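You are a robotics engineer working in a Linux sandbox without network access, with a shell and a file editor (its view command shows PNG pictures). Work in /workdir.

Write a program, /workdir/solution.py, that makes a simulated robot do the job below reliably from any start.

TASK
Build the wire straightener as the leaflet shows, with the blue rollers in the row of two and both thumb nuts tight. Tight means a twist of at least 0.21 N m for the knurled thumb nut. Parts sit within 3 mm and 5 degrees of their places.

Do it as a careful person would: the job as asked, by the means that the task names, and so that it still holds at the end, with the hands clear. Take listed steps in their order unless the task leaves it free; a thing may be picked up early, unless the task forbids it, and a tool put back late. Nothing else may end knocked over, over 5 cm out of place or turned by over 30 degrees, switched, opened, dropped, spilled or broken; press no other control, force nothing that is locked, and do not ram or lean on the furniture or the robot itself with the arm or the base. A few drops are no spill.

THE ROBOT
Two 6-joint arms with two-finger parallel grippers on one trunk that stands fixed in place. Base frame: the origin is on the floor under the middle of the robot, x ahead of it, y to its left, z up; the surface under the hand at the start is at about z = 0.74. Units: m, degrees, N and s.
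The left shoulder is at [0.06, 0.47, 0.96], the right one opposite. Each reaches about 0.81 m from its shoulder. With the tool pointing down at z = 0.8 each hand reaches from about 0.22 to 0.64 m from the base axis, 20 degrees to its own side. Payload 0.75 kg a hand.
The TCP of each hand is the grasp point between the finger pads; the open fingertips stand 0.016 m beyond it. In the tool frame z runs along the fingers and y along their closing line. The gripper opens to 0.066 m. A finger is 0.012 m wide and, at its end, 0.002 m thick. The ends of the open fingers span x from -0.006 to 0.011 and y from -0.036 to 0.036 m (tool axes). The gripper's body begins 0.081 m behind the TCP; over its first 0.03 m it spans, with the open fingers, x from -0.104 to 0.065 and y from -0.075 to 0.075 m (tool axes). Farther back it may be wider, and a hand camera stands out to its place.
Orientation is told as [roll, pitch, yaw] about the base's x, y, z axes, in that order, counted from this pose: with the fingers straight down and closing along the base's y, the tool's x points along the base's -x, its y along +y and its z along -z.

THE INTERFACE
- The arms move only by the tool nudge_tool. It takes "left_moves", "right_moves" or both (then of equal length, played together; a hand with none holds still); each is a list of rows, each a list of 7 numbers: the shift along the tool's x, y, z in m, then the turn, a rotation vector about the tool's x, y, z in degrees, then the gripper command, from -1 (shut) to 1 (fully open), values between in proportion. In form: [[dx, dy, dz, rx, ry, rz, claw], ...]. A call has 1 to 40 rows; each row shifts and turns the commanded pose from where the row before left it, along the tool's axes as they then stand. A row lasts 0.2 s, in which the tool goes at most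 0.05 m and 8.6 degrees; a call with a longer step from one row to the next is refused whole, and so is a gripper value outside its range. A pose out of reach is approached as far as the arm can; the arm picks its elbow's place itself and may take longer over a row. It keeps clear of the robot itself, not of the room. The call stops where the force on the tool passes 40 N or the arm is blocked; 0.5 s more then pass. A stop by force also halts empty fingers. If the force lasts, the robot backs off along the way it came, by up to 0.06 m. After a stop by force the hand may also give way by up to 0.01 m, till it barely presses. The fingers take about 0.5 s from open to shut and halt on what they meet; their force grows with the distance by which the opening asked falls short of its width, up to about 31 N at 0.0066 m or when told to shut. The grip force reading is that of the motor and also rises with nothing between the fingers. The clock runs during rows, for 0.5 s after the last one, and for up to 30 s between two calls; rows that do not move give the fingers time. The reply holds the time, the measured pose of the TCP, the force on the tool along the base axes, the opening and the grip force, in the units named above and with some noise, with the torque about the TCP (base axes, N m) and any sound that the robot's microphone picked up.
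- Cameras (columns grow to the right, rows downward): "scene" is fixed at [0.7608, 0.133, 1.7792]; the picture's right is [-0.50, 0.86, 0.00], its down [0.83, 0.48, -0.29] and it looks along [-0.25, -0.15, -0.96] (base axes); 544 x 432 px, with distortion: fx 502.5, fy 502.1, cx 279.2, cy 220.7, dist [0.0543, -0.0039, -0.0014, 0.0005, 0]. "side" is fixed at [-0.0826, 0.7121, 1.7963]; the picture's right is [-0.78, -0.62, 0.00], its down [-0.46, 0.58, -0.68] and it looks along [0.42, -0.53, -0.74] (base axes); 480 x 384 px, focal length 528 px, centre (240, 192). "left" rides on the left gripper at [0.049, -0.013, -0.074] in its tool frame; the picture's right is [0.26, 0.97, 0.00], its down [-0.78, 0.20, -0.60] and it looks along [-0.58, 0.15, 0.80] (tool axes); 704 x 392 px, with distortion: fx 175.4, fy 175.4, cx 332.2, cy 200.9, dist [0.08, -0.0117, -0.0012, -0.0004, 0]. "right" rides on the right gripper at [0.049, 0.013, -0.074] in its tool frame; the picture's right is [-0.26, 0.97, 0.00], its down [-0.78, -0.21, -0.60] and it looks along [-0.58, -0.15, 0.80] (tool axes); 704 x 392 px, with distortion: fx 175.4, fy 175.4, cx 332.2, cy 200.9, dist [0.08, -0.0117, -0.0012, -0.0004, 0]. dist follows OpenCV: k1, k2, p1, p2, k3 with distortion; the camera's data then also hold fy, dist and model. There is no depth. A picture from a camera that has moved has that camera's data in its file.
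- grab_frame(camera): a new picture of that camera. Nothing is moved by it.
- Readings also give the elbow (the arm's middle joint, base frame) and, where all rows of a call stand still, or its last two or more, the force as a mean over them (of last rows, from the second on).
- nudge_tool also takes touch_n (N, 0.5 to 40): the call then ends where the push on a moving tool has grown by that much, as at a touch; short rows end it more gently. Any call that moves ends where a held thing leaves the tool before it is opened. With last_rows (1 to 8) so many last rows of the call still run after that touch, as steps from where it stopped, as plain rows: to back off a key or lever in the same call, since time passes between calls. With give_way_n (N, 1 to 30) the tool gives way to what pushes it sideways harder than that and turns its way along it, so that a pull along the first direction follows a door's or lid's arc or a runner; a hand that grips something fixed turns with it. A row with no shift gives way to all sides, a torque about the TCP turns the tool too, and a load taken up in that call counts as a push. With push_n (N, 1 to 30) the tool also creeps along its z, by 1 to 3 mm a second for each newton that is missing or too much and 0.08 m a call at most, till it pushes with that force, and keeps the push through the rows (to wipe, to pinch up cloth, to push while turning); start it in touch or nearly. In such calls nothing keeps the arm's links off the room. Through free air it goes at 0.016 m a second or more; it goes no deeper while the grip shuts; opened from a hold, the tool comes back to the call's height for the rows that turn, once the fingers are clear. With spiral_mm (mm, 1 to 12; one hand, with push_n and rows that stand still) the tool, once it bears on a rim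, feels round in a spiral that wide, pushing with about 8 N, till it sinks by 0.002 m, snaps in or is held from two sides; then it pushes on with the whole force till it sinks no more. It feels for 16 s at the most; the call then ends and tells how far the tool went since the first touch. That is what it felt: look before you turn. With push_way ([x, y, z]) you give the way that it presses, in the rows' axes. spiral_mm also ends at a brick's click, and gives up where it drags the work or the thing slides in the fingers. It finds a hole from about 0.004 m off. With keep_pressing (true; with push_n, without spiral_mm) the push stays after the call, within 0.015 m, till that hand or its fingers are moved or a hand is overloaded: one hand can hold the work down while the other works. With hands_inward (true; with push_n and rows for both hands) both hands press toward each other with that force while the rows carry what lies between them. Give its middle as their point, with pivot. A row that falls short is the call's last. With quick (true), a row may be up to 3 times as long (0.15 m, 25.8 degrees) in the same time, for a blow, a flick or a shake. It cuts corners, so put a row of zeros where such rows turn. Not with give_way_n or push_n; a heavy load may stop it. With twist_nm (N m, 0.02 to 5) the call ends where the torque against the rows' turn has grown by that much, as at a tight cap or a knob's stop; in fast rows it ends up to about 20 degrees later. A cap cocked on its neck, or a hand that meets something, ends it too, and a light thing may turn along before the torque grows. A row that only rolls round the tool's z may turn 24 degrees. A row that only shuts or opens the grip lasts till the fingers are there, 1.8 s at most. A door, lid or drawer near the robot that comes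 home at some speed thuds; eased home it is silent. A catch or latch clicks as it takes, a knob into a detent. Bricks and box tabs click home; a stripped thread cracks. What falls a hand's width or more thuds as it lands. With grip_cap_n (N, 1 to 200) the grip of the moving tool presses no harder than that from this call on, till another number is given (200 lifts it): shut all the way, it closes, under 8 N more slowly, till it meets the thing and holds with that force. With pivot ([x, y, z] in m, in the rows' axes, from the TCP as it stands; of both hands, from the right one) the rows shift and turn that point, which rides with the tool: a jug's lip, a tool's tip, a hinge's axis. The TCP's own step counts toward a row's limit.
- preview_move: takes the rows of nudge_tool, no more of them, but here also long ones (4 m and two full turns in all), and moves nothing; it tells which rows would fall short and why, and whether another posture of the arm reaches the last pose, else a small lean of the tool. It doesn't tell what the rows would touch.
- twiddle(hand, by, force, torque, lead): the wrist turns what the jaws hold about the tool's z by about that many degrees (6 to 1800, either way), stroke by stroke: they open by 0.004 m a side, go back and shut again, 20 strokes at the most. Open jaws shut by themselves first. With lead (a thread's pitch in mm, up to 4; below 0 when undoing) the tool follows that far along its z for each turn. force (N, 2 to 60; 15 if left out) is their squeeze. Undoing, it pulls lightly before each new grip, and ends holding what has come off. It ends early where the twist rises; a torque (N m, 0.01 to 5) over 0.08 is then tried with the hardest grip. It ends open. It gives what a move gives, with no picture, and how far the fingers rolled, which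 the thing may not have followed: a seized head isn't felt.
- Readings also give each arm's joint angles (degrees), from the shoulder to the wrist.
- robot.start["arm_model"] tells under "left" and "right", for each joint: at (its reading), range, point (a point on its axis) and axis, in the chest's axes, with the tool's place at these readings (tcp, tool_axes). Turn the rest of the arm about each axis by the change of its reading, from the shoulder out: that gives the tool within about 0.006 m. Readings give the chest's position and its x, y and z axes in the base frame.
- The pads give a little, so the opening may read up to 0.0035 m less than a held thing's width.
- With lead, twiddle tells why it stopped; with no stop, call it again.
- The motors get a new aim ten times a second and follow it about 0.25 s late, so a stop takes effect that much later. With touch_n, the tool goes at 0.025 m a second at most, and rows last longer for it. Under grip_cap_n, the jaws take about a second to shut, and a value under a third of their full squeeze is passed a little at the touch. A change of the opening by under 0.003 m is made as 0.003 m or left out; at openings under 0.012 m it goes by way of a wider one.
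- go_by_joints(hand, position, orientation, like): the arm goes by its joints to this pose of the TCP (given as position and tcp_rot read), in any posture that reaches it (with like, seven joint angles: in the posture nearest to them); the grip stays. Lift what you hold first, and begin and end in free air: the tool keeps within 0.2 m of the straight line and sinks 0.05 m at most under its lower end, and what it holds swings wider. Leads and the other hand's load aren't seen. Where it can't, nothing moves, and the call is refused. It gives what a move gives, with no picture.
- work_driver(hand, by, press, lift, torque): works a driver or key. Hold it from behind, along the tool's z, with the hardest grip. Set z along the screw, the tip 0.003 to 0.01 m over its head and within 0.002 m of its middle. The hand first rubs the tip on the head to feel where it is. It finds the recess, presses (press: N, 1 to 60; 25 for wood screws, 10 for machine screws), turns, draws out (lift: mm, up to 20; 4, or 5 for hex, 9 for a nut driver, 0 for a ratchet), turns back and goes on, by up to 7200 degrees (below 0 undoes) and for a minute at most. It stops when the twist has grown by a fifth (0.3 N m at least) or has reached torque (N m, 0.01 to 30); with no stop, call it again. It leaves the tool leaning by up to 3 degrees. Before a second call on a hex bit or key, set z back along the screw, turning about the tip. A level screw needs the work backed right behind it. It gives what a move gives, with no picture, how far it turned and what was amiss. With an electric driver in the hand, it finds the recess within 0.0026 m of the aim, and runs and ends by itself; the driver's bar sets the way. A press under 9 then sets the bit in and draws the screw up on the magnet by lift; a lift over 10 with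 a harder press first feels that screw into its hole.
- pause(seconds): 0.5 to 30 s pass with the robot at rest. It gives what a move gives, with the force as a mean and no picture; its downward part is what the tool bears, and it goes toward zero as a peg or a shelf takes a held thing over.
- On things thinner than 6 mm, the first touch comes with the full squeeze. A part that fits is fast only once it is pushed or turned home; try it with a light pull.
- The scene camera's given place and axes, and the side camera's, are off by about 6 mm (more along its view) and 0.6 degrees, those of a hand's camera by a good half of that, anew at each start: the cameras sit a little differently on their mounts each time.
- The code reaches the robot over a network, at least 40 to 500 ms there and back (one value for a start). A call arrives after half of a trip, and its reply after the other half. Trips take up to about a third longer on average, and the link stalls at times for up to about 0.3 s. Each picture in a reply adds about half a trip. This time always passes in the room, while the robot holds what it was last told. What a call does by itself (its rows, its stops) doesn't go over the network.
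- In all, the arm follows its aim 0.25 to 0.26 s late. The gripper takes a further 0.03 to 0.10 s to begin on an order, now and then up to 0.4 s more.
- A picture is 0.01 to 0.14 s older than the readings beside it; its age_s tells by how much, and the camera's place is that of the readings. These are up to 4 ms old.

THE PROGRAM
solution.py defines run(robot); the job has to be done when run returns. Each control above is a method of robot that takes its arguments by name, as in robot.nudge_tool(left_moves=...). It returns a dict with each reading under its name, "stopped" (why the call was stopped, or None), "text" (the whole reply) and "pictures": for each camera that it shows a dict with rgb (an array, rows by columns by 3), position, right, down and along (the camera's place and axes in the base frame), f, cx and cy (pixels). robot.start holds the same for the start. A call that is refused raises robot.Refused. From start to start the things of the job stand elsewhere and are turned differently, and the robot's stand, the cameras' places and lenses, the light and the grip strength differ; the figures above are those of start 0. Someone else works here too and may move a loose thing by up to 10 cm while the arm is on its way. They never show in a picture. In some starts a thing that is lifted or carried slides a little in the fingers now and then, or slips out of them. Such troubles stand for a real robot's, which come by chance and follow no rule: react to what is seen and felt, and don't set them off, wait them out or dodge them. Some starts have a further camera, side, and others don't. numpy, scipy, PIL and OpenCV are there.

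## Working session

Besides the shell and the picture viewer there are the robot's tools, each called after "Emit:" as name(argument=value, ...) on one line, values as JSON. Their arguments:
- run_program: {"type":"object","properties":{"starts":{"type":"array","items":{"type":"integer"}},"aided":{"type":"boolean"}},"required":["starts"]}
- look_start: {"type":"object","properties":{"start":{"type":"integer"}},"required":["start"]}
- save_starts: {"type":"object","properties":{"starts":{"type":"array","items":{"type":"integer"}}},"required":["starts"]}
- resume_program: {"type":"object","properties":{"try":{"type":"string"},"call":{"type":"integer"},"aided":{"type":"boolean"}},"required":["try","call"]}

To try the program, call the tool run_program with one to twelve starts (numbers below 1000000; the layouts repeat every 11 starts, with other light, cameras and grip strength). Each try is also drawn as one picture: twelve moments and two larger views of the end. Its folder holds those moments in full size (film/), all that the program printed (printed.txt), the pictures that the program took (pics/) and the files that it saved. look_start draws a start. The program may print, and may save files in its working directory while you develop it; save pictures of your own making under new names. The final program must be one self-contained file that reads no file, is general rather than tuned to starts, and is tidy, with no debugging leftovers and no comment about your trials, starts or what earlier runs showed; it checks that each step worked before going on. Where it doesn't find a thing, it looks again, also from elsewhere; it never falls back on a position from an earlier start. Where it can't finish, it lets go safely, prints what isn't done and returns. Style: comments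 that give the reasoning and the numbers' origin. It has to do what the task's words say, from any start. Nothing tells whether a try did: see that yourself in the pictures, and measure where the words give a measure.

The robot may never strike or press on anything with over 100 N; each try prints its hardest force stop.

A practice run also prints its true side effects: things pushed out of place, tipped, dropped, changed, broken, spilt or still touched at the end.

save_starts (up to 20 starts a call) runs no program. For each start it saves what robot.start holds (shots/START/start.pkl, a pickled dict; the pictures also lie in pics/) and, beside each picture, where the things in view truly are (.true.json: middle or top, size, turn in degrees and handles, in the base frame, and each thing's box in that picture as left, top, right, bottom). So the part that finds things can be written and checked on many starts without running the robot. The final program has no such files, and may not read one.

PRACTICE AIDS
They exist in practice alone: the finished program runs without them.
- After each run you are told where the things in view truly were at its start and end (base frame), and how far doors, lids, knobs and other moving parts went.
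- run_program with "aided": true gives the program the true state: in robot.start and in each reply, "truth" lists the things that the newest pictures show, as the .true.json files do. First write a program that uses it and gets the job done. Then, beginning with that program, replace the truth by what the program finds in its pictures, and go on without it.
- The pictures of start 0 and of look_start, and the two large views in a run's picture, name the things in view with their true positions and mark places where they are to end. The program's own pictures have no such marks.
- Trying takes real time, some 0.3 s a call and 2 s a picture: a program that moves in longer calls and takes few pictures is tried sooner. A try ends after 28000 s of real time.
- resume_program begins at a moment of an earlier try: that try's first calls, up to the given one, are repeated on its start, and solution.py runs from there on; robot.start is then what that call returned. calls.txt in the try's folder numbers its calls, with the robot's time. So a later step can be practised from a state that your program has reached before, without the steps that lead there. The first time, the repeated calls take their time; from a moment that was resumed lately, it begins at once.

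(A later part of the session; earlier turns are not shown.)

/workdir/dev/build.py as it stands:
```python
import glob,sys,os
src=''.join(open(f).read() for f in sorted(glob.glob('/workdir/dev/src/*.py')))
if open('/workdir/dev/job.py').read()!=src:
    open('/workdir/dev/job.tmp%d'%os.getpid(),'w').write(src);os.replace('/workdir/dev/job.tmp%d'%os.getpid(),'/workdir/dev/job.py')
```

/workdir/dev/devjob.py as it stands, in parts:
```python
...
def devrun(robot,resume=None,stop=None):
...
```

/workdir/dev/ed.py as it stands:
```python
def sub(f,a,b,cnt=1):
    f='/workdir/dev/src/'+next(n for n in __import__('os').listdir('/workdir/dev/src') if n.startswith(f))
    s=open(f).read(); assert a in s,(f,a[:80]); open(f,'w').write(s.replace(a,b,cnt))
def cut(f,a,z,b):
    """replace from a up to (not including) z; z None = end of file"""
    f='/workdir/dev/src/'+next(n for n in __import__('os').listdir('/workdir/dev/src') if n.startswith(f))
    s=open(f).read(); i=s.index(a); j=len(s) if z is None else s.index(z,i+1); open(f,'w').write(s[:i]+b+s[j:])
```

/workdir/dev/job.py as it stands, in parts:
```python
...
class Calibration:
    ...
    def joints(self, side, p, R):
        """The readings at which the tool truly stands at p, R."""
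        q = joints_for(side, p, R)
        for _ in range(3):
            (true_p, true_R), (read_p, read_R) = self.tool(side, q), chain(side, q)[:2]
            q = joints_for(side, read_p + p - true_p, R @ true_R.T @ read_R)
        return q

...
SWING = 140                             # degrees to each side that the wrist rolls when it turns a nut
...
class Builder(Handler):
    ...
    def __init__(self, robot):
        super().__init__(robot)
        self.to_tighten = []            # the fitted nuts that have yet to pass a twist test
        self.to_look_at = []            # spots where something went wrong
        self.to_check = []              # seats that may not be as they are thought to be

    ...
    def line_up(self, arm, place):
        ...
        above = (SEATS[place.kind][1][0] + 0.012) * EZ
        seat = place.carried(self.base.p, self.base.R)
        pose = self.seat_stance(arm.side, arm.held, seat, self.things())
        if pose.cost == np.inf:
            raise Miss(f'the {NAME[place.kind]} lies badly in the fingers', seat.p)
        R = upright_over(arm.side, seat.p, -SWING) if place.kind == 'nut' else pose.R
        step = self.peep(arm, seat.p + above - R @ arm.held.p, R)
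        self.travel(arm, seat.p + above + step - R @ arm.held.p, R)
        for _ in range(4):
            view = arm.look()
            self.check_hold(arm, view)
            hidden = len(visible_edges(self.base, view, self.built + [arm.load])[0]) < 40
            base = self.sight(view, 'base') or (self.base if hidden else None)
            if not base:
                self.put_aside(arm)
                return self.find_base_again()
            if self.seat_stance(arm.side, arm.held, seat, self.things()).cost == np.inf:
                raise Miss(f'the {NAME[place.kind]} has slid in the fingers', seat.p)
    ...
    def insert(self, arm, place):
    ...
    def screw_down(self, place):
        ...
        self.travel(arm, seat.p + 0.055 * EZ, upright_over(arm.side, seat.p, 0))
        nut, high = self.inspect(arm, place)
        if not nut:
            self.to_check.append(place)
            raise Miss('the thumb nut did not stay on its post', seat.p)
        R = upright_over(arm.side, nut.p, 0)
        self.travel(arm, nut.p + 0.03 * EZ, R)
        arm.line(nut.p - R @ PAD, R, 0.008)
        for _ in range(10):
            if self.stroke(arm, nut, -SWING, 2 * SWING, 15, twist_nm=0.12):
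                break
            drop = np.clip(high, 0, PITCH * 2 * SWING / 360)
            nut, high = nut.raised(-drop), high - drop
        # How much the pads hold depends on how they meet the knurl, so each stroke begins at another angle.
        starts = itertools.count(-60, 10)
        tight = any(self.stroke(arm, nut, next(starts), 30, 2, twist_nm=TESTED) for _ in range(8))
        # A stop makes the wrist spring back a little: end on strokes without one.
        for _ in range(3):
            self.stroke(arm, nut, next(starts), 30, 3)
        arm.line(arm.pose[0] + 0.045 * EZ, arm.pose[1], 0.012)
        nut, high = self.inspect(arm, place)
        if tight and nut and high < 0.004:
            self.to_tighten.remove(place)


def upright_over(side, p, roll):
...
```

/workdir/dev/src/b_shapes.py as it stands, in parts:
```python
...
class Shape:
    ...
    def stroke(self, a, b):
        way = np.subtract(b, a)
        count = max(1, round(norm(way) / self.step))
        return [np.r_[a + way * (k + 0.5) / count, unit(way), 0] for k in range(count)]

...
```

```bash
cd /workdir; grep -l twiddle runs/*/calls.txt; for d in $(grep -l twiddle runs/*/calls.txt); do dd=$(dirname $d); echo == $dd; grep -i 'twid\|twist' $dd/printed.txt $dd/notes.txt 2>/dev/null | cut -c1-260 | head -8; done; grep 'stroke\|seated\|started' runs/023_start8/notes.txt | cut -c1-170
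```

```text
runs/016_start10/calls.txt
runs/020_start8/calls.txt
== runs/016_start10
runs/016_start10/notes.txt:681 t1158 twiddle [-3.1 -0.4  7.6] 144 42 None : [[1.0, 0.0, 0.0], [0.0, 1.0, 0.0], [0.0, 0.0, 1.0]]
runs/016_start10/notes.txt:682 t1218 twiddle [-2.  -3.6  7.2] 151 42 None : [[1.0, 0.0, 0.0], [0.0, 1.0, 0.0], [0.0, 0.0, 1.0]]
runs/016_start10/notes.txt:683 t1265 twiddle [ 2.2 16.1  3.7] 175 0.00 the grip shut on nothing : [[1.0, 0.0, 0.0], [0.0, 1.0, 0.0], [0.0, 0.0, 1.0]]
runs/016_start10/notes.txt:699 t1350 twiddle [ 0.1 -1.4  4.4] 152 42 None : [[1.0, 0.0, 0.0], [0.0, 1.0, 0.0], [0.0, 0.0, 1.0]]
runs/016_start10/notes.txt:700 t1427 twiddle [-1.4  1.3  0.9] 148 66 None : [[1.0, 0.0, 0.0], [0.0, 1.0, 0.0], [0.0, 0.0, 1.0]]
runs/016_start10/notes.txt:   !! 701 the twist at the wrist rose to the torque asked for fingers rolled: 324.0 | strokes: 4 | stopped: the twist at the wrist rose to the torque asked for
runs/016_start10/notes.txt:701 t1464 twiddle [-0.4 -1.5  2. ] 120 42 the twist at the wrist rose to the torque asked for : [[1.0, 0.0, 0.0], [0.0, 1.0, 0.0], [0.0, 0.0, 1.0]]
runs/016_start10/notes.txt:stopped: the twist at the wrist rose to the torque asked for
== runs/020_start8
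runs/020_start8/notes.txt:   !! 208 the twist at the wrist rose to the torque asked for fingers rolled: 7.0 | strokes: 2 | stopped: the twist at the wrist rose to the torque asked for
runs/020_start8/notes.txt:fingers rolled: 7.0 | strokes: 2 | stopped: the twist at the wrist rose to the torque asked for
runs/020_start8/notes.txt:   !! 213 the twist at the wrist rose to the torque asked for fingers rolled: 51.0 | strokes: 2 | stopped: the twist at the wrist rose to the torque asked for
runs/020_start8/notes.txt:fingers rolled: 51.0 | strokes: 2 | stopped: the twist at the wrist rose to the torque asked for
162 t296 started [0.6 0.7 7.4] [ 1.2 -0.1 11.4] 
166 t300 seated nut [ 0.  -0.6  7.6] 0.21 0.89 0.74
168 t306 seated nut [0.4 0.2 8.4] 1.43 0.87 0.73
178 t323 stroke {'twist_nm': 0.12} False 282 [ 0.  -0.2 -0.3] [ 0.3 -0.6  0.3] 27 0.04 27
187 t340 stroke {'twist_nm': 0.12} False 282 [-0.3  0.1 -0.8] [-0.9 -0.8  0.1] 27 0.04 27
194 t354 stroke {'twist_nm': 0.12} False 282 [ 0.8  1.  -0.1] [ 0.5 -0.8  1. ] 27 0.03 27
200 t367 stroke {'twist_nm': 0.12} False 282 [0.4 0.6 0.6] [-0.3 -0.8  1.1] 27 0.10 27
207 t384 stroke {'twist_nm': 0.12} False 282 [ 1.3  0.3 -0.7] [ 1.6 -0.4  0. ] 27 0.07 27
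214 t398 stroke {'twist_nm': 0.12} False 282 [1.1 0.4 0.3] [ 0.9 -0.5  1. ] 27 0.07 27
222 t414 stroke {'twist_nm': 0.12} True 221 [0.3 0.5 0.8] [ 2.2 -1.6  1.5] 27 -0.18 27
230 t427 stroke {'twist_nm': 0.23} True 17.16 [-0.3  0.8  0. ] [0.5 0.6 0. ] 27 -0.07 27
238 t438 stroke {} False 32 [-0.5  0.5  1.2] [ 1.2 -0.2  1. ] 27 0.17 27
248 t451 stroke {} False 32 [ 0.3  0.5 -0.1] [ 0.4 -0.4 -0.3] 27 0.19 27
254 t459 stroke {} False 31 [-0.2  0.2 -0.1] [-0.7 -0.4 -0.3] 27 0.24 27
258 t464 seated nut [ 0.3 -0.1  2.6] 0.19 0.85 0.73
271 t495 started [-0.9  0.6  6.8] [ 1.5 -0.2 11.7] 
275 t499 seated nut [ 0.3 -0.2  7.8] 0.46 0.85 0.71
277 t505 seated nut [0.6 0.6 8.1] 0.79 0.85 0.78
284 t519 stroke {'twist_nm': 0.12} False 282 [ 0.5 -0.4 -0.7] [ 1.3 -1.1 -0.1] 27 0.06 27
291 t533 stroke {'twist_nm': 0.12} False 282 [-0.3 -0.3  0.2] [ 0.8 -1.3  0.8] 27 0.06 27
297 t546 stroke {'twist_nm': 0.12} False 282 [-0.4 -0.1 -0.2] [ 0.5 -1.3  0.3] 27 0.05 27
303 t561 stroke {'twist_nm': 0.12} False 282 [0.3 0.1 0.5] [ 1.2 -1.7  1.4] 27 0.07 27
309 t573 stroke {'twist_nm': 0.12} False 282 [-0.2  0.2  0.3] [ 1.1 -1.7  0.7] 27 0.04 27
316 t589 stroke {'twist_nm': 0.12} False 282 [ 0.2 -0.   0.5] [ 1.1 -1.7  1.5] 26 0.05 27
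322 t603 stroke {'twist_nm': 0.12} True 215 [0.1 0.  0.1] [ 3.3 -1.3  0.6] 27 -0.07 26
331 t617 stroke {'twist_nm': 0.23} True 17.25 [-0.9  1.2  0.4] [-0.5  1.5  0.4] 27 -0.05 27
337 t626 stroke {} False 31 [-0.3  1.4  0.5] [0.7 1.  0.1] 27 0.19 27
343 t634 stroke {} False 32 [0.1 1.3 1.6] [0.8 1.1 1.6] 27 0.22 27
350 t643 stroke {} False 31 [-0.4  0.9 -0.6] [ 1.2  0.8 -0.7] 27 0.23 27
354 t647 seated nut [0.6 0.7 1.1] 0.55 0.85 0.81
356 t650 seated nut [ 0.3 -0.   2.3] 0.18 0.85 0.72
366 t664 stroke {'twist_nm': 0.12} True 8.43 [ 0.3 -0.3 -0.3] [ 2.3 -0.1 -0.3] 27 -0.27 27
376 t676 stroke {'twist_nm': 0.23} True 4.86 [-0.4  0.2  0.7] [-0.   0.3  0.7] 26 -0.17 27
384 t686 stroke {} False 31 [0.3 0.2 0.4] [5.8 0.1 0.6] 26 0.35 26
391 t696 stroke {} False 32 [0.4 0.3 0.5] [1.3 0.3 0.5] 26 0.26 27
398 t706 stroke {} False 32 [0.4 0.4 1.4] [0.6 0.2 1.1] 26 0.19 27
402 t710 seated nut [ 0.2 -0.1  2.8] 0.12 0.85 0.72
```

```bash
cd /workdir/dev; python3 - <<'E'
from ed import *
sub('h_',"""        self.to_look_at = [] ""","""        self.tested = []                # those that have passed one, and need no more running down
        self.to_look_at = [] """)
sub('h_',"""        for _ in range(10):
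            if self.stroke(arm, nut, -SWING""","""        for _ in range(0 if place in self.tested else 10):
            if self.stroke(arm, nut, -SWING""")
sub('h_',"""        for _ in range(3):
            self.stroke(arm, nut, next(starts), 30, 3)""","""        for _ in range(4):
            self.stroke(arm, nut, next(starts), 35, 3)""")
sub('h_',"""            self.to_tighten.remove(place)
""","""            self.to_tighten.remove(place)
            self.tested.append(place)
""")
E
python3 build.py; python3 -c "import job"; cat > /workdir/solution.py <<'E'
import sys
sys.path.insert(0,'/workdir/dev')
from devjob import *
def run(robot):
    devrun(robot)
E
free -m
```

```text
               total        used        free      shared  buff/cache   available
Mem:            3984         389        3535          13         284        3595
Swap:              0           0           0
```

Emit:
run_program(starts=[33,34,35,36,37,38,39,40,42,43])

```text
start 33: the program ran to its end; ended at 1721 s after 871 calls; force stops 0; side effects: none; picture: runs/024_start33/film.png
truly, at the start (base frame, m): straightener base middle [0.504, -0.013, 0.77], turned -74.0 degrees; steel axle middle [0.576, 0.393, 0.762], turned -8.0 degrees; flanged bronze bush middle [0.444, 0.262, 0.768], turned 22.0 degrees; white guide roller middle [0.532, -0.225, 0.766], turned 158.0 degrees; steel axle middle [0.644, 0.267, 0.762], turned -125.0 degrees; flanged bronze bush middle [0.438, 0.371, 0.768], turned 150.0 degrees; white guide roller middle [0.432, -0.269, 0.766], turned -94.0 degrees; steel axle middle [0.641, 0.198, 0.762], turned 25.0 degrees; flanged bronze bush middle [0.587, 0.187, 0.768], turned 121.0 degrees; white guide roller middle [0.532, -0.365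, 0.766], turned 53.0 degrees; steel axle middle [0.643, 0.39, 0.762], turned 133.0 degrees; flanged bronze bush middle [0.558, 0.144, 0.768], turned 68.0 degrees; blue guide roller middle [0.496, -0.293, 0.766], turned -153.0 degrees; steel axle middle [0.673, 0.157, 0.748], turned 78.0 degrees; flanged bronze bush middle [0.415, 0.199, 0.75], turned -53.0 degrees; blue guide roller middle [0.45, -0.191, 0.766], turned 46.0 degrees
truly, at the end (base frame, m): straightener base middle [0.369, -0.04, 0.77], turned -29.0 degrees; steel axle middle [0.376, -0.028, 0.768], turned -5.0 degrees; flanged bronze bush middle [0.376, -0.027, 0.772], turned 25.0 degrees; white guide roller middle [0.425, -0.055, 0.773], turned 145.0 degrees; steel axle middle [0.386, -0.067, 0.768], turned -174.0 degrees; flanged bronze bush middle [0.328, 0.0, 0.772], turned 106.0 degrees; white guide roller middle [0.376, -0.028, 0.773], turned -33.0 degrees; steel axle middle [0.337, -0.04, 0.768], turned -50.0 degrees; flanged bronze bush middle [0.425, -0.055, 0.772], turned 91.0 degrees; white guide roller middle [0.328, 0.0, 0.773], turned 129.0 degrees; steel axle middle [0.425, -0.055, 0.768], turned 90.0 degrees; flanged bronze bush middle [0.386, -0.067, 0.772], turned 54.0 degrees; blue guide roller middle [0.337, -0.04, 0.773], turned -76.0 degrees; steel axle middle [0.328, 0.0, 0.768], turned 27.0 degrees; flanged bronze bush middle [0.337, -0.04, 0.772], turned -126.0 degrees; blue guide roller middle [0.386, -0.067, 0.773], turned -178.0 degrees
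The straightener is built and both thumb nuts are tight.

start 34: the program ran to its end; ended at 2928 s after 1823 calls; force stops 0; side effects: none; picture: runs/024_start34/film.png
truly, at the start (base frame, m): straightener base middle [0.56, -0.006, 0.77], turned 19.0 degrees; steel axle middle [0.578, 0.338, 0.768], turned -178.0 degrees; flanged bronze bush middle [0.626, 0.24, 0.768], turned -30.0 degrees; white guide roller middle [0.531, -0.185, 0.757], turned -175.0 degrees; steel axle middle [0.565, 0.388, 0.762], turned -100.0 degrees; flanged bronze bush middle [0.519, 0.222, 0.768], turned -121.0 degrees; white guide roller middle [0.523, -0.263, 0.766], turned 97.0 degrees; steel axle middle [0.395, 0.118, 0.748], turned -126.0 degrees; flanged bronze bush middle [0.417, 0.368, 0.75], turned 154.0 degrees; white guide roller middle [0.539, -0.373, 0.766], turned 51.0 degrees; steel axle middle [0.672, 0.297, 0.748], turned -101.0 degrees; flanged bronze bush middle [0.565, 0.194, 0.768], turned -43.0 degrees; blue guide roller middle [0.534, -0.448, 0.766], turned -166.0 degrees; steel axle middle [0.417, 0.303, 0.762], turned -10.0 degrees; flanged bronze bush middle [0.628, 0.347, 0.768], turned 102.0 degrees; blue guide roller middle [0.463, -0.201, 0.766], turned -78.0 degrees
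truly, at the end (base frame, m): straightener base middle [0.366, -0.118, 0.77], turned 31.0 degrees; steel axle middle [0.35, -0.146, 0.768], turned 180.0 degrees; flanged bronze bush middle [0.31, -0.135, 0.772], turned -110.0 degrees; white guide roller middle [0.404, -0.074, 0.769], turned 79.0 degrees; steel axle middle [0.378, -0.087, 0.766], turned 168.0 degrees; flanged bronze bush middle [0.358, -0.106, 0.772], turned 170.0 degrees; white guide roller middle [0.357, -0.106, 0.773], turned 161.0 degrees; steel axle middle [0.358, -0.106, 0.768], turned 66.0 degrees; flanged bronze bush middle [0.404, -0.074, 0.768], turned -23.0 degrees; white guide roller middle [0.31, -0.134, 0.773], turned 97.0 degrees; steel axle middle [0.31, -0.135, 0.768], turned -138.0 degrees; flanged bronze bush middle [0.398, -0.117, 0.772], turned -52.0 degrees; blue guide roller middle [0.349, -0.146, 0.773], turned 1.0 degrees; steel axle middle [0.398, -0.117, 0.768], turned -115.0 degrees; flanged bronze bush middle [0.35, -0.146, 0.772], turned -18.0 degrees; blue guide roller middle [0.398, -0.117, 0.774], turned 11.0 degrees
The straightener is built and both thumb nuts are tight.

start 35: the program ran to its end; ended at 1145 s after 607 calls; force stops 0; side effects: straightener plate is still touched; picture: runs/024_start35/film.png
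truly, at the start (base frame, m): straightener base middle [0.556, 0.005, 0.77], turned 8.0 degrees; steel axle middle [0.633, 0.491, 0.762], turned -171.0 degrees; flanged bronze bush middle [0.417, 0.308, 0.768], turned -58.0 degrees; white guide roller middle [0.454, -0.141, 0.766], turned -62.0 degrees; steel axle middle [0.643, 0.389, 0.762], turned 93.0 degrees; flanged bronze bush middle [0.615, 0.183, 0.749], turned -166.0 degrees; white guide roller middle [0.465, -0.199, 0.766], turned 174.0 degrees; steel axle middle [0.548, 0.326, 0.768], turned -18.0 degrees; flanged bronze bush middle [0.365, 0.383, 0.749], turned -78.0 degrees; white guide roller middle [0.53, -0.268, 0.766], turned 53.0 degrees; steel axle middle [0.463, 0.492, 0.762], turned -84.0 degrees; flanged bronze bush middle [0.418, 0.234, 0.768], turned 157.0 degrees; blue guide roller middle [0.529, -0.198, 0.766], turned -74.0 degrees; steel axle middle [0.565, 0.228, 0.768], turned 139.0 degrees; flanged bronze bush middle [0.518, 0.164, 0.749], turned -175.0 degrees; blue guide roller middle [0.381, -0.102, 0.748], turned -162.0 degrees
truly, at the end (base frame, m): straightener base middle [0.354, -0.111, 0.77], turned 46.0 degrees; steel axle middle [0.305, -0.142, 0.768], turned 80.0 degrees; flanged bronze bush middle [0.346, -0.142, 0.772], turned 33.0 degrees; white guide roller middle [0.343, -0.102, 0.773], turned 15.0 degrees; steel axle middle [0.346, -0.142, 0.768], turned 11.0 degrees; flanged bronze bush middle [0.381, -0.061, 0.772], turned -166.0 degrees; white guide roller middle [0.305, -0.142, 0.773], turned -109.0 degrees; flanged bronze bush middle [0.384, -0.102, 0.772], turned 24.0 degrees; white guide roller middle [0.381, -0.061, 0.773], turned 100.0 degrees;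 steel axle middle [0.381, -0.061, 0.768], turned 154.0 degrees; blue guide roller middle [0.384, -0.102, 0.773], turned -178.0 degrees; steel axle middle [0.384, -0.102, 0.768], turned 81.0 degrees; blue guide roller middle [0.346, -0.142, 0.773], turned 79.0 degrees; red top plate middle [0.595, -0.223, 0.769], turned -89.0 degrees; knurled thumb nut middle [0.466, -0.266, 0.765], turned -89.0 degrees; knurled thumb nut middle [0.477, -0.326, 0.765], turned -89.0 degrees
Stopped: there is no room to put the top plate down
The right hand was not cleared: there is no room to put the top plate down.
Not done: fitting 1 x top plate, fitting 2 x thumb nut.

start 36: the program ran to its end; ended at 1457 s after 865 calls; force stops 0; side effects: none; picture: runs/024_start36/film.png
truly, at the start (base frame, m): straightener base middle [0.552, -0.052, 0.77], turned 168.0 degrees; steel axle middle [0.419, 0.389, 0.762], turned 94.0 degrees; flanged bronze bush middle [0.625, 0.104, 0.75], turned 175.0 degrees; white guide roller middle [0.455, -0.169, 0.748], turned -11.0 degrees; steel axle middle [0.642, 0.326, 0.762], turned 41.0 degrees; flanged bronze bush middle [0.405, 0.124, 0.75], turned 103.0 degrees; white guide roller middle [0.468, -0.295, 0.766], turned 173.0 degrees; steel axle middle [0.58, 0.394, 0.762], turned 7.0 degrees; flanged bronze bush middle [0.642, 0.152, 0.75], turned -165.0 degrees; white guide roller middle [0.531, -0.375, 0.766], turned 27.0 degrees; steel axle middle [0.588, 0.073, 0.748], turned 8.0 degrees; flanged bronze bush middle [0.624, 0.194, 0.768], turned 2.0 degrees; blue guide roller middle [0.532, -0.295, 0.766], turned -75.0 degrees; steel axle middle [0.643, 0.273, 0.762], turned 102.0 degrees; flanged bronze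 bush middle [0.645, 0.39, 0.749], turned -52.0 degrees; blue guide roller middle [0.393, -0.215, 0.748], turned 26.0 degrees
truly, at the end (base frame, m): straightener base middle [0.297, -0.066, 0.77], turned -74.0 degrees; steel axle middle [0.275, -0.043, 0.768], turned 117.0 degrees; flanged bronze bush middle [0.312, -0.062, 0.772], turned -151.0 degrees; white guide roller middle [0.327, -0.116, 0.773], turned -13.0 degrees; steel axle middle [0.327, -0.116, 0.768], turned -4.0 degrees; flanged bronze bush middle [0.29, -0.097, 0.772], turned 97.0 degrees; white guide roller middle [0.312, -0.062, 0.773], turned 173.0 degrees; steel axle middle [0.312, -0.062, 0.768], turned -37.0 degrees; flanged bronze bush middle [0.275, -0.043, 0.772], turned 90.0 degrees; white guide roller middle [0.296, -0.008, 0.773], turned 119.0 degrees; steel axle middle [0.296, -0.008, 0.768], turned -63.0 degrees; flanged bronze bush middle [0.327, -0.116, 0.772], turned -26.0 degrees; blue guide roller middle [0.275, -0.043, 0.773], turned -75.0 degrees; steel axle middle [0.29, -0.097, 0.768], turned 49.0 degrees; flanged bronze bush middle [0.296, -0.008, 0.772], turned 128.0 degrees; blue guide roller middle [0.29, -0.097, 0.773], turned -19.0 degrees
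The straightener is built and both thumb nuts are tight.

start 37: the program ran to its end; ended at 1768 s after 1044 calls; force stops 0; side effects: none; picture: runs/024_start37/film.png
truly, at the start (base frame, m): straightener base middle [0.484, 0.08, 0.77], turned 165.0 degrees; steel axle middle [0.64, 0.432, 0.762], turned 125.0 degrees; flanged bronze bush middle [0.565, 0.392, 0.768], turned 109.0 degrees; white guide roller middle [0.451, -0.039, 0.748], turned -45.0 degrees; steel axle middle [0.603, 0.473, 0.748], turned 146.0 degrees; flanged bronze bush middle [0.657, 0.273, 0.75], turned -90.0 degrees; white guide roller middle [0.474, -0.265, 0.766], turned 172.0 degrees; steel axle middle [0.652, 0.189, 0.751], turned 75.0 degrees; flanged bronze bush middle [0.531, 0.303, 0.768], turned -66.0 degrees; white guide roller middle [0.544, -0.414, 0.766], turned -88.0 degrees; steel axle middle [0.417, 0.431, 0.762], turned -63.0 degrees; flanged bronze bush middle [0.539, 0.444, 0.75], turned 37.0 degrees; blue guide roller middle [0.537, -0.241, 0.766], turned -30.0 degrees; steel axle middle [0.47, 0.442, 0.762], turned 143.0 degrees; flanged bronze bush middle [0.457, 0.206, 0.768], turned 151.0 degrees; blue guide roller middle [0.472, -0.161, 0.766], turned 67.0 degrees
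truly, at the end (base frame, m): straightener base middle [0.288, -0.066, 0.77], turned 92.0 degrees; steel axle middle [0.275, -0.123, 0.768], turned 36.0 degrees; flanged bronze bush middle [0.565, 0.392, 0.768], turned 109.0 degrees; white guide roller middle [0.374, -0.304, 0.748], turned -126.0 degrees; steel axle middle [0.301, -0.037, 0.768], turned 52.0 degrees; flanged bronze bush middle [0.657, 0.273, 0.75], turned -90.0 degrees; white guide roller middle [0.474, -0.265, 0.766], turned 172.0 degrees; steel axle middle [0.652, 0.189, 0.751], turned 75.0 degrees; flanged bronze bush middle [0.531, 0.303, 0.768], turned -66.0 degrees; white guide roller middle [0.544, -0.414, 0.766], turned -88.0 degrees; steel axle middle [0.273, -0.067, 0.768], turned -77.0 degrees; flanged bronze bush middle [0.539, 0.444, 0.75], turned 37.0 degrees; blue guide roller middle [0.537, -0.241, 0.766], turned -30.0 degrees; steel axle middle [0.304, -0.093, 0.768], turned 130.0 degrees; flanged bronze bush middle [0.457, 0.206, 0.768], turned 151.0 degrees; blue guide roller middle [0.472, -0.161, 0.766], turned 67.0 degrees
Stopped: no further axle was found
Not done: fitting 1 x axle, fitting 5 x bush, fitting 3 x white roller, fitting 2 x blue roller, fitting 1 x top plate, fitting 2 x thumb nut.

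start 38: the program ran to its end; ended at 2104 s after 1035 calls; force stops 0; side effects: none; picture: runs/024_start38/film.png
truly, at the start (base frame, m): straightener base middle [0.546, -0.059, 0.77], turned 36.0 degrees; steel axle middle [0.56, 0.343, 0.762], turned 64.0 degrees; flanged bronze bush middle [0.491, 0.355, 0.749], turned 6.0 degrees; white guide roller middle [0.493, -0.193, 0.748], turned -78.0 degrees; steel axle middle [0.438, 0.224, 0.748], turned 52.0 degrees; flanged bronze bush middle [0.561, 0.166, 0.768], turned 6.0 degrees; white guide roller middle [0.444, -0.362, 0.748], turned 117.0 degrees; steel axle middle [0.713, 0.358, 0.748], turned -88.0 degrees; flanged bronze bush middle [0.614, 0.243, 0.768], turned 74.0 degrees; white guide roller middle [0.588, -0.431, 0.766], turned 53.0 degrees; steel axle middle [0.57, 0.031, 0.748], turned 149.0 degrees; flanged bronze bush middle [0.454, 0.101, 0.749], turned 43.0 degrees; blue guide roller middle [0.588, -0.361, 0.766], turned -75.0 degrees; steel axle middle [0.693, 0.194, 0.762], turned -112.0 degrees; flanged bronze bush middle [0.676, 0.29, 0.768], turned 39.0 degrees; blue guide roller middle [0.571, -0.237, 0.748], turned 47.0 degrees
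truly, at the end (base frame, m): straightener base middle [0.383, -0.12, 0.77], turned 19.0 degrees; steel axle middle [0.414, -0.126, 0.768], turned 93.0 degrees; white guide roller middle [0.378, -0.107, 0.773], turned -74.0 degrees; steel axle middle [0.431, -0.088, 0.768], turned -98.0 degrees; white guide roller middle [0.431, -0.089, 0.773], turned -149.0 degrees; steel axle middle [0.378, -0.106, 0.768], turned -40.0 degrees; white guide roller middle [0.325, -0.124, 0.773], turned 116.0 degrees; steel axle middle [0.325, -0.124, 0.768], turned 5.0 degrees; blue guide roller middle [0.414, -0.125, 0.773], turned 78.0 degrees; steel axle middle [0.361, -0.143, 0.768], turned -172.0 degrees; blue guide roller middle [0.361, -0.144, 0.773], turned 65.0 degrees; red top plate middle [0.383, -0.12, 0.787], turned 18.0 degrees; knurled thumb nut middle [0.294, -0.15, 0.798], turned 68.0 degrees; knurled thumb nut middle [0.472, -0.091, 0.798], turned 69.0 degrees; black parts board middle [0.586, -0.386, 0.752], turned -90.0 degrees; duster middle [0.571, -0.634, 0.757], its own corners [[0.635, -0.703, 0.741], [0.671, -0.627, 0.749], [0.481, -0.588, 0.741], [0.51, -0.726, 0.741]], 27% lying open
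The straightener is built and both thumb nuts are tight.

start 39: the program ran to its end; ended at 1503 s after 879 calls; force stops 0; side effects: none; picture: runs/024_start39/film.png
truly, at the start (base frame, m): straightener base middle [0.527, 0.05, 0.77], turned 79.0 degrees; steel axle middle [0.517, 0.479, 0.768], turned -165.0 degrees; flanged bronze bush middle [0.392, 0.306, 0.749], turned 153.0 degrees; white guide roller middle [0.532, -0.125, 0.766], turned 158.0 degrees; steel axle middle [0.575, 0.207, 0.762], turned 151.0 degrees; flanged bronze bush middle [0.463, 0.511, 0.75], turned -4.0 degrees; white guide roller middle [0.468, -0.195, 0.766], turned 173.0 degrees; steel axle middle [0.437, 0.148, 0.762], turned -125.0 degrees; flanged bronze bush middle [0.411, 0.413, 0.768], turned 74.0 degrees; white guide roller middle [0.43, -0.363, 0.758], turned 6.0 degrees; steel axle middle [0.62, 0.206, 0.762], turned 19.0 degrees; flanged bronze bush middle [0.557, 0.388, 0.768], turned -13.0 degrees; blue guide roller middle [0.534, -0.363, 0.757], turned 81.0 degrees; steel axle middle [0.644, 0.267, 0.762], turned -144.0 degrees; flanged bronze bush middle [0.4, 0.362, 0.768], turned 140.0 degrees; blue guide roller middle [0.419, -0.13, 0.758], turned -55.0 degrees
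truly, at the end (base frame, m): straightener base middle [0.345, -0.111, 0.77], turned 53.0 degrees; steel axle middle [0.367, -0.057, 0.768], turned -174.0 degrees; flanged bronze bush middle [0.367, -0.057, 0.772], turned 170.0 degrees; white guide roller middle [0.299, -0.147, 0.773], turned -132.0 degrees; steel axle middle [0.34, -0.142, 0.768], turned 66.0 degrees; flanged bronze bush middle [0.333, -0.102, 0.772], turned 7.0 degrees; white guide roller middle [0.333, -0.102, 0.773], turned -89.0 degrees; steel axle middle [0.333, -0.102, 0.768], turned 173.0 degrees; flanged bronze bush middle [0.374, -0.097, 0.772], turned -173.0 degrees; white guide roller middle [0.367, -0.057, 0.773], turned 71.0 degrees; steel axle middle [0.374, -0.098, 0.768], turned -12.0 degrees; flanged bronze bush middle [0.34, -0.142, 0.772], turned -144.0 degrees; blue guide roller middle [0.374, -0.097, 0.773], turned -51.0 degrees; steel axle middle [0.299, -0.147, 0.768], turned 123.0 degrees; flanged bronze bush middle [0.299, -0.147, 0.772], turned -96.0 degrees; blue guide roller middle [0.34, -0.143, 0.773], turned -81.0 degrees
The straightener is built and both thumb nuts are tight.

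start 40: the program ran to its end; ended at 1846 s after 911 calls; force stops 0; side effects: none; picture: runs/024_start40/film.png
truly, at the start (base frame, m): straightener base middle [0.545, -0.066, 0.77], turned -91.0 degrees; steel axle middle [0.386, 0.261, 0.748], turned -86.0 degrees; flanged bronze bush middle [0.415, 0.156, 0.75], turned 147.0 degrees; white guide roller middle [0.438, -0.227, 0.766], turned 5.0 degrees; steel axle middle [0.42, 0.205, 0.762], turned -58.0 degrees; flanged bronze bush middle [0.565, 0.247, 0.768], turned 154.0 degrees; white guide roller middle [0.445, -0.306, 0.766], turned 87.0 degrees; steel axle middle [0.572, 0.427, 0.748], turned 140.0 degrees; flanged bronze bush middle [0.542, 0.184, 0.768], turned -18.0 degrees; white guide roller middle [0.527, -0.393, 0.766], turned -79.0 degrees; steel axle middle [0.641, 0.229, 0.762], turned -114.0 degrees; flanged bronze bush middle [0.464, 0.132, 0.768], turned 73.0 degrees; blue guide roller middle [0.532, -0.295, 0.766], turned -75.0 degrees; steel axle middle [0.644, 0.33, 0.762], turned 64.0 degrees; flanged bronze bush middle [0.635, 0.11, 0.75], turned 4.0 degrees; blue guide roller middle [0.386, -0.21, 0.748], turned -96.0 degrees
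truly, at the end (base frame, m): straightener base middle [0.358, -0.022, 0.77], turned -31.0 degrees; steel axle middle [0.318, 0.02, 0.768], turned 25.0 degrees; flanged bronze bush middle [0.326, -0.02, 0.772], turned 89.0 degrees; white guide roller middle [0.414, -0.038, 0.773], turned 48.0 degrees; steel axle middle [0.374, -0.049, 0.768], turned -133.0 degrees; flanged bronze bush middle [0.413, -0.038, 0.772], turned 93.0 degrees; white guide roller middle [0.365, -0.009, 0.773], turned 87.0 degrees; steel axle middle [0.326, -0.02, 0.768], turned 67.0 degrees; flanged bronze bush middle [0.374, -0.049, 0.772], turned -61.0 degrees; white guide roller middle [0.318, 0.02, 0.773], turned 100.0 degrees; steel axle middle [0.366, -0.009, 0.768], turned -176.0 degrees; flanged bronze bush middle [0.366, -0.009, 0.772], turned 59.0 degrees; blue guide roller middle [0.374, -0.049, 0.773], turned -32.0 degrees; steel axle middle [0.413, -0.038, 0.768], turned 18.0 degrees; flanged bronze bush middle [0.318, 0.02, 0.772], turned -71.0 degrees; blue guide roller middle [0.326, -0.02, 0.773], turned -97.0 degrees
The straightener is built and both thumb nuts are tight.

start 42: the program ran to its end; ended at 1672 s after 781 calls; force stops 0; side effects: none; picture: runs/024_start42/film.png
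truly, at the start (base frame, m): straightener base middle [0.517, 0.054, 0.77], turned 56.0 degrees; steel axle middle [0.429, 0.205, 0.762], turned 10.0 degrees; flanged bronze bush middle [0.537, 0.464, 0.768], turned -137.0 degrees; white guide roller middle [0.534, -0.118, 0.766], turned 160.0 degrees; steel axle middle [0.416, 0.483, 0.762], turned 43.0 degrees; flanged bronze bush middle [0.433, 0.42, 0.768], turned -153.0 degrees; white guide roller middle [0.472, -0.19, 0.766], turned 175.0 degrees; steel axle middle [0.639, 0.49, 0.762], turned 64.0 degrees; flanged bronze bush middle [0.55, 0.35, 0.768], turned 41.0 degrees; white guide roller middle [0.541, -0.289, 0.766], turned 159.0 degrees; steel axle middle [0.636, 0.178, 0.748], turned -30.0 degrees; flanged bronze bush middle [0.594, 0.355, 0.768], turned -141.0 degrees; blue guide roller middle [0.543, -0.353, 0.758], turned 1.0 degrees; steel axle middle [0.644, 0.421, 0.762], turned 4.0 degrees; flanged bronze bush middle [0.431, 0.276, 0.768], turned 159.0 degrees; blue guide roller middle [0.403, -0.095, 0.748], turned -94.0 degrees
truly, at the end (base frame, m): straightener base middle [0.342, -0.109, 0.77], turned 55.0 degrees; steel axle middle [0.37, -0.095, 0.768], turned -69.0 degrees; flanged bronze bush middle [0.37, -0.095, 0.772], turned 114.0 degrees; white guide roller middle [0.297, -0.146, 0.773], turned -129.0 degrees; steel axle middle [0.329, -0.1, 0.768], turned 37.0 degrees; flanged bronze bush middle [0.361, -0.055, 0.772], turned 98.0 degrees; white guide roller middle [0.361, -0.055, 0.773], turned -85.0 degrees; steel axle middle [0.338, -0.141, 0.768], turned -46.0 degrees; flanged bronze bush middle [0.297, -0.146, 0.772], turned -53.0 degrees; white guide roller middle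 [0.329, -0.101, 0.773], turned -116.0 degrees; steel axle middle [0.361, -0.055, 0.768], turned 90.0 degrees; flanged bronze bush middle [0.338, -0.14, 0.772], turned -162.0 degrees; blue guide roller middle [0.338, -0.14, 0.773], turned -135.0 degrees; steel axle middle [0.297, -0.146, 0.768], turned -73.0 degrees; flanged bronze bush middle [0.329, -0.101, 0.772], turned 64.0 degrees; blue guide roller middle [0.369, -0.095, 0.773], turned -144.0 degrees
The straightener is built and both thumb nuts are tight.

start 43: the program ran to its end; ended at 1436 s after 825 calls; force stops 0; side effects: none; picture: runs/024_start43/film.png
truly, at the start (base frame, m): straightener base middle [0.548, 0.001, 0.77], turned 0.0 degrees; steel axle middle [0.575, 0.35, 0.768], turned -180.0 degrees; flanged bronze bush middle [0.529, 0.227, 0.768], turned 179.0 degrees; white guide roller middle [0.506, -0.165, 0.748], turned -143.0 degrees; steel axle middle [0.554, 0.106, 0.762], turned -74.0 degrees; flanged bronze bush middle [0.636, 0.399, 0.749], turned -16.0 degrees; white guide roller middle [0.462, -0.285, 0.766], turned 5.0 degrees; steel axle middle [0.538, 0.395, 0.762], turned -23.0 degrees; flanged bronze bush middle [0.483, 0.223, 0.768], turned 7.0 degrees; white guide roller middle [0.529, -0.475, 0.758], turned -178.0 degrees; steel axle middle [0.673, 0.283, 0.748], turned -90.0 degrees; flanged bronze bush middle [0.433, 0.342, 0.768], turned -169.0 degrees; blue guide roller middle [0.537, -0.297, 0.766], turned -76.0 degrees; steel axle middle [0.639, 0.2, 0.762], turned 116.0 degrees; flanged bronze bush middle [0.463, 0.294, 0.768], turned -114.0 degrees; blue guide roller middle [0.436, -0.151, 0.748], turned -69.0 degrees
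truly, at the end (base frame, m): straightener base middle [0.37, -0.113, 0.77], turned 29.0 degrees; steel axle middle [0.314, -0.127, 0.768], turned 163.0 degrees; flanged bronze bush middle [0.315, -0.127, 0.772], turned 177.0 degrees; white guide roller middle [0.363, -0.1, 0.773], turned -173.0 degrees; steel axle middle [0.402, -0.112, 0.768], turned -51.0 degrees; flanged bronze bush middle [0.363, -0.1, 0.772], turned -92.0 degrees; white guide roller middle [0.412, -0.073, 0.773], turned 19.0 degrees; steel axle middle [0.412, -0.072, 0.768], turned -25.0 degrees; flanged bronze bush middle [0.412, -0.072, 0.772], turned -66.0 degrees; white guide roller middle [0.315, -0.127, 0.773], turned -16.0 degrees; steel axle middle [0.363, -0.1, 0.768], turned -167.0 degrees; flanged bronze bush middle [0.353, -0.139, 0.772], turned -49.0 degrees; blue guide roller middle [0.402, -0.112, 0.773], turned -17.0 degrees; steel axle middle [0.353, -0.139, 0.768], turned 62.0 degrees; flanged bronze bush middle [0.402, -0.112, 0.772], turned 108.0 degrees; blue guide roller middle [0.353, -0.14, 0.773], turned 80.0 degrees
The straightener is built and both thumb nuts are tight.
```

```bash
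cd /workdir; for s in 33 34 35 36 37 38 39 40 42 43; do echo "== $s"; grep -c . runs/024_start$s/notes.txt; grep 'MISS\|STOPPED' runs/024_start$s/notes.txt | cut -c1-130 | head -20; grep '== cp' runs/024_start$s/notes.txt | tail -1; done
```

```text
== 33
459
611 t1231 MISS the thumb nut was not between the fingers [461.7 -63.5 799.1]
== cp 826 t1644 fitted 18 cpu 66
== 34
1006
344 t601 MISS the axle is not on its seat [ 394.9 -114.   768.5]
1115 t1778 MISS the bush slipped out of the fingers [463.6  47.8 824.5]
1431 t2270 MISS the white roller did not go on [ 355.4 -102.7  773.1]
== cp 1778 t2864 fitted 18 cpu 202
== 35
441
607 t1145 MISS the top plate lies badly in the fingers [ 346.4 -111.3  785.5]
STOPPED there is no room to put the top plate down Traceback (most recent call last):
== cp 607 t1145 fitted 15 cpu 69
== 36
498
== cp 809 t1375 fitted 18 cpu 68
== 37
767
STOPPED no further axle was found Traceback (most recent call last):
== cp 884 t1511 fitted 4 cpu 172
== 38
562
250 t528 MISS the axle is out of reach [573.1  31.9 747.4]
289 t604 MISS the axle slipped out of the fingers [268.1  71.7 832.3]
493 t1016 MISS the bush slipped out of the fingers [339.8 221.6 763.1]
652 t1322 MISS the top plate slipped out of the fingers [ 657.9 -375.7  821.2]
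== cp 993 t2030 fitted 18 cpu 83
== 39
476
392 t668 MISS the bush has slid in the fingers [369.3 -54.8 772. ]
== cp 825 t1426 fitted 18 cpu 77
== 40
495
274 t586 MISS the axle slipped out of the fingers [333.7 232.3 828.2]
547 t1122 MISS the top plate slipped out of the fingers [ 449.3 -141.1  817.1]
== cp 861 t1755 fitted 18 cpu 71
== 42
458
== cp 737 t1590 fitted 18 cpu 72
== 43
454
== cp 778 t1367 fitted 18 cpu 74
```

View /workdir/runs/024_start34/film.png

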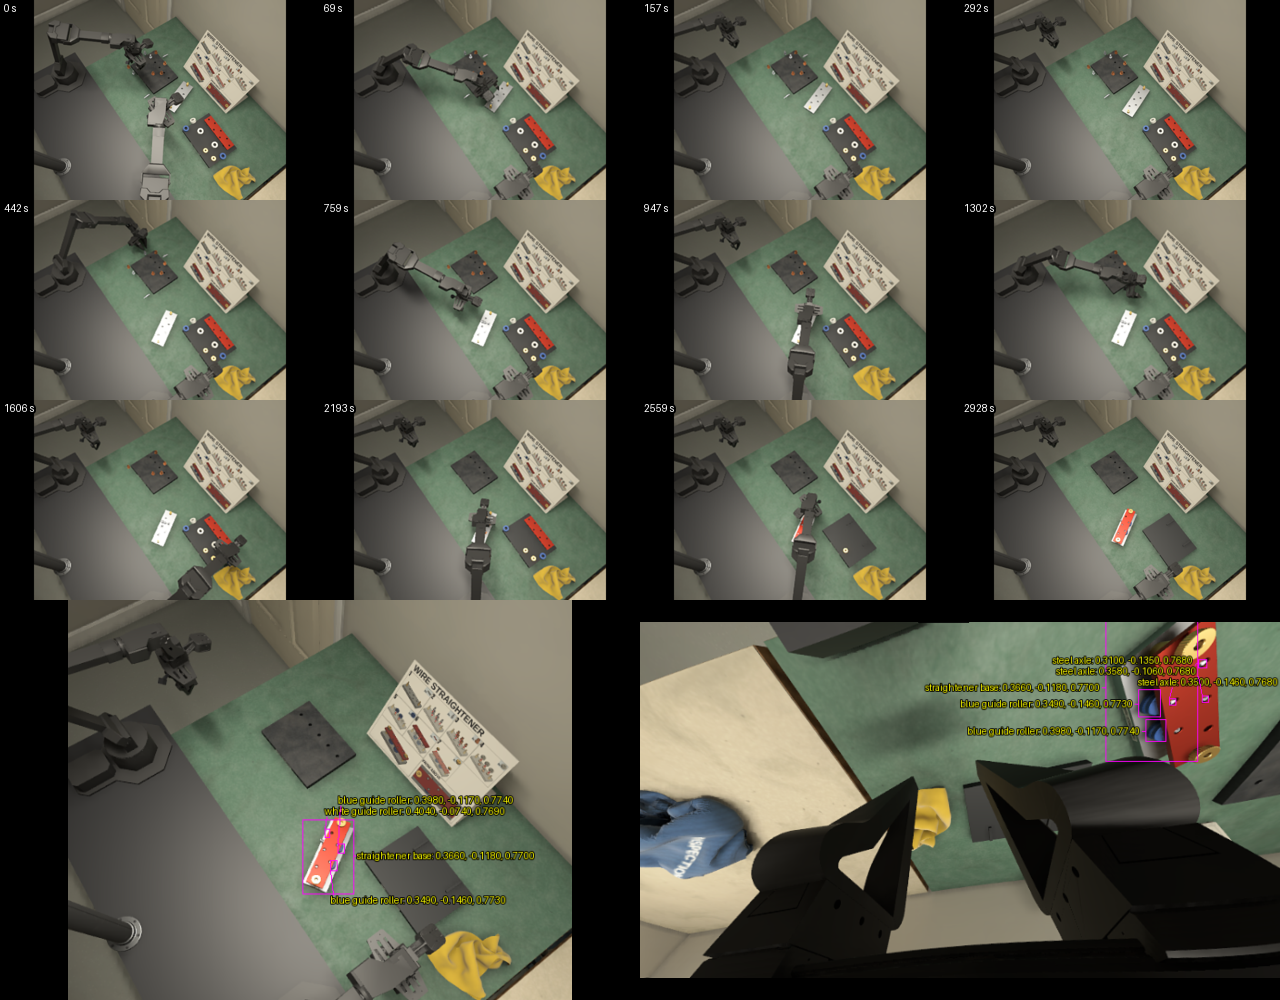

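```bash
cd /workdir; grep -v ' sight \| part \|!!\|towing' runs/024_start34/notes.txt | awk '$1>=225 && $1<=520 || /^==/' | grep -v '== cp \(1[0-9][0-9][0-9]\|[6-9][0-9][0-9]\)' | cut -c1-150 | head -120
```

```text
== cp 76 t106 fitted 0 cpu 48
== cp 109 t198 fitted 0 cpu 49
== cp 143 t265 fitted 0 cpu 50
== cp 177 t333 fitted 0 cpu 51
== cp 223 t412 fitted 0 cpu 52
225 t416 again axle [574.7 342.8 768.6] [-2.   1.9  0.6] 0.24 0.59 0.45
227 t420 gripped 10.50 [-0.1 -0.6 -0.8]
229 t426 hold 0.53 [-0.6  0.2 -0.2] [-0.1 -0.3  0.1]
229 t426 hover [-1.3 -1.1 -0.8] 0.59
232 t431 peck 12.00 [-0.3  0.3 15.1] [ 1.1 -0.6  3.2]
233 t432 down [ 0.7 -0.9  0.4]
237 t437 seated axle [ 0.2 -0.5 -0.7] 1.34 0.50 -0.04
== cp 237 t437 fitted 1 cpu 53
237 t437 plan axle [563.6 390.9 762.1] 0.99 True 0.62 left 36 True
239 t442 again axle [561.6 391.9 762.2] [-2.   1.   0.1] 0.89 0.65 0.40
243 t448 gripped 10.50 [ 0.4 -0.   0.1]
245 t455 hold 0.22 [0.1 0.2 0.1] [ 0.  -0.1 -0. ]
245 t455 hover [-2.7 -1.2  0.1] 0.17
250 t462 peck 12.00 [ 0.4  0.4 14.3] [ 1.6 -2.9 12.5]
253 t467 peck 12.00 [ 0.3 -0.3 15.6] [ 2.3 -3.4 12.6]
256 t472 peck 12.00 [ 0.4  0.5 15. ] [ 1.6 -1.9 12.5]
261 t479 peck 12.00 [-0.5 -0.3 13.8] [ 1.5 -3.9 12.3]
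266 t487 peck 12.00 [ 0.9  1.1 14.3] [ 2.7 -2.2 12. ]
271 t494 peck 12.00 [-0.4 -0.4 15.3] [ 1.8 -4.2 14.8]
276 t501 peck 12.00 [-0.4  0.1 15. ] [ 1.9 -3.2 11.6]
281 t508 peck 12.00 [ 1.7 -0.3 15.7] [ 2.9 -2.1 12.2]
286 t516 peck 12.00 [-0.7 -2.3 16.8] [ 0.4 -3.6 12.2]
291 t523 peck 12.00 [ 1.3  0.8 14.5] [ 2.7 -2.8 11.4]
296 t530 peck 12.00 [ 0.6 -0.3 17.2] [ 2.6 -3.9 14.5]
301 t538 peck 12.00 [-0.9 -0.5 15.8] [ 1.  -3.9 11.3]
306 t545 peck 12.00 [ 1.9  1.2 15.1] [ 3.4 -1.9 11.2]
311 t553 peck 12.00 [-1.8 -0.8 15.7] [ 0.  -2.9 11.5]
316 t560 peck 12.00 [ 0.2  0.8 13.3] [ 2.  -1.9 11. ]
321 t568 peck 12.00 [ 1.4  0.3 15.5] [ 4.3 -3.8 14.3]
323 t570 hold 0.19 [ 0.5  0.5 -0.6] [ 0.2  1.6 -0.2]
323 t570 hover [-1.5 -1.3 -0.4] 0.19
328 t580 peck 12.00 [ 0.9 -3.2 21.8] [ 3.9 -7.7 20. ]
333 t589 peck 12.00 [ 1.  -3.2 20.5] [-4.6  5.3 -6.3]
334 t590 down [-8.1  9.1 -6.2]
338 t594 seated axle [-1.1 -0.8  1.8] 0.41 0.13 0.09
344 t601 seated axle [ 0.1 -0.4  0.1] 0.43 0.06 0.04
344 t601 MISS the axle is not on its seat [ 394.9 -114.   768.5]
== cp 344 t601 fitted 1 cpu 54
359 t621 again blue [ 461.3 -196.1  766.9] [-2.1  0.7  0.8] 1.17 0.89 0.78
== cp 359 t621 fitted 1 cpu 58
359 t621 plan axle [415.2 305.6 762.1] 0.70 True 0.70 left 36 True
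362 t632 again axle [414.5 307.6 762. ] [-0.7  2.  -0. ] 0.56 0.57 0.49
365 t637 gripped 10.50 [-0.2 -0.5 -0.4]
367 t643 hold 0.52 [-0.8  0.4  0.1] [-0.  -1.1  0. ]
367 t643 hover [ 0.3 -1.4  0.7] 1.08
372 t651 peck 12.00 [ 0.5  0.1 14.3] [ 1.4 -1.3  3.6]
373 t652 down [ 1.5 -1.5 -0.7]
377 t657 seated axle [ 0.1 -0.5 -0.2] 0.60 0.44 0.00
== cp 377 t657 fitted 2 cpu 58
377 t657 plan axle [670.8 299.9 748. ] 99 False 18.56 left 125 False
== cp 383 t666 fitted 2 cpu 59
383 t666 plan axle [668.2 301.9 748.2] 100 True 18.54 left 125 False
385 t670 again axle [668.6 301.4 748.8] [ 0.4 -0.5  0.6] 101 0.69 0.79
389 t676 gripped 10.50 [1.2 0.4 1. ]
== cp 389 t676 fitted 2 cpu 59
391 t683 hold 0.51 [-0.2  0.3  0.6] [ 0.1 -0.7  0.1]
392 t685 aside axle [338.  218.7 748. ] 98 0.37
== cp 395 t690 fitted 2 cpu 59
395 t690 plan axle [338.  218.7 748. ] 99 True 2.69 left -47 True
397 t698 again axle [337.9 221.2 748.3] [-0.1  2.5  0.2] 98 0.61 0.77
399 t702 gripped 10.50 [ 1.5 -0.5  2. ]
401 t708 hold 0.62 [-0.8 -0.1  0.4] [-0.1  0.5 -0.1]
401 t708 hover [ 0.   1.  -0.4] 1.16
404 t714 peck 12.00 [-0.3 -0.  15. ] [-0.1 -0.7  1.2]
405 t715 down [-0.3 -1.4 -0.6]
409 t720 seated axle [ 0.3 -0.1  3.6] 0.98 0.51 -0.36
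== cp 409 t720 fitted 3 cpu 60
413 t729 seated axle [-0.5 -0.3 -0.5] 0.55 0.18 -0.13
419 t735 seated axle [0.3 0.3 4.7] 0.28 0.12 0.04
422 t737 seated axle [-0.4 -0.4 -0.6] 0.20 0.31 -0.29
428 t744 seated axle [-0.1  0.5  8.9] 0.43 0.08 -0.05
== cp 453 t776 fitted 3 cpu 66
453 t776 plan axle [393.1 122.5 748.2] 100 False 3.07 left 63 True
== cp 459 t791 fitted 3 cpu 67
459 t791 plan axle [392.2 121.6 748.1] 99 True 2.87 left -47 True
461 t795 again axle [394.7 121.5 747.4] [ 2.5 -0.1 -0.7] 102 0.65 0.62
465 t801 gripped 10.50 [3.1 1.  1.9]
467 t808 hold 0.46 [-2.1 -0.1 -0.1] [-0.1  4.  -0. ]
467 t808 hover [ 1.6  1.1 -2.7] 4.06
469 t809 hold 0.51 [-0.1 -0.   0.1] [-0.   0.2 -0. ]
469 t809 hover [-1.1  0.4 -2.1] 0.34
474 t817 peck 12.00 [ 1.4 -0.1 14.3] [ 0.6 -2.5 10.6]
479 t824 peck 12.00 [-1.   0.2 15. ] [-0.8 -1.8  2.8]
480 t826 down [ 0.1 -1.4  0.5]
484 t830 seated axle [ 0.  -0.5 -0.3] 1.52 0.50 -0.29
== cp 484 t830 fitted 4 cpu 67
484 t830 plan axle [762.3 159.3 751.5] 102 False inf None None None
== cp 490 t840 fitted 4 cpu 68
494 t850 seated axle [-0.3 -0.3 -0.4] 0.64 0.30 -0.28
500 t856 seated axle [0.2 0.4 5.9] 0.34 0.08 -0.07
== cp 550 t927 fitted 4 cpu 81
== cp 556 t942 fitted 4 cpu 84
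```

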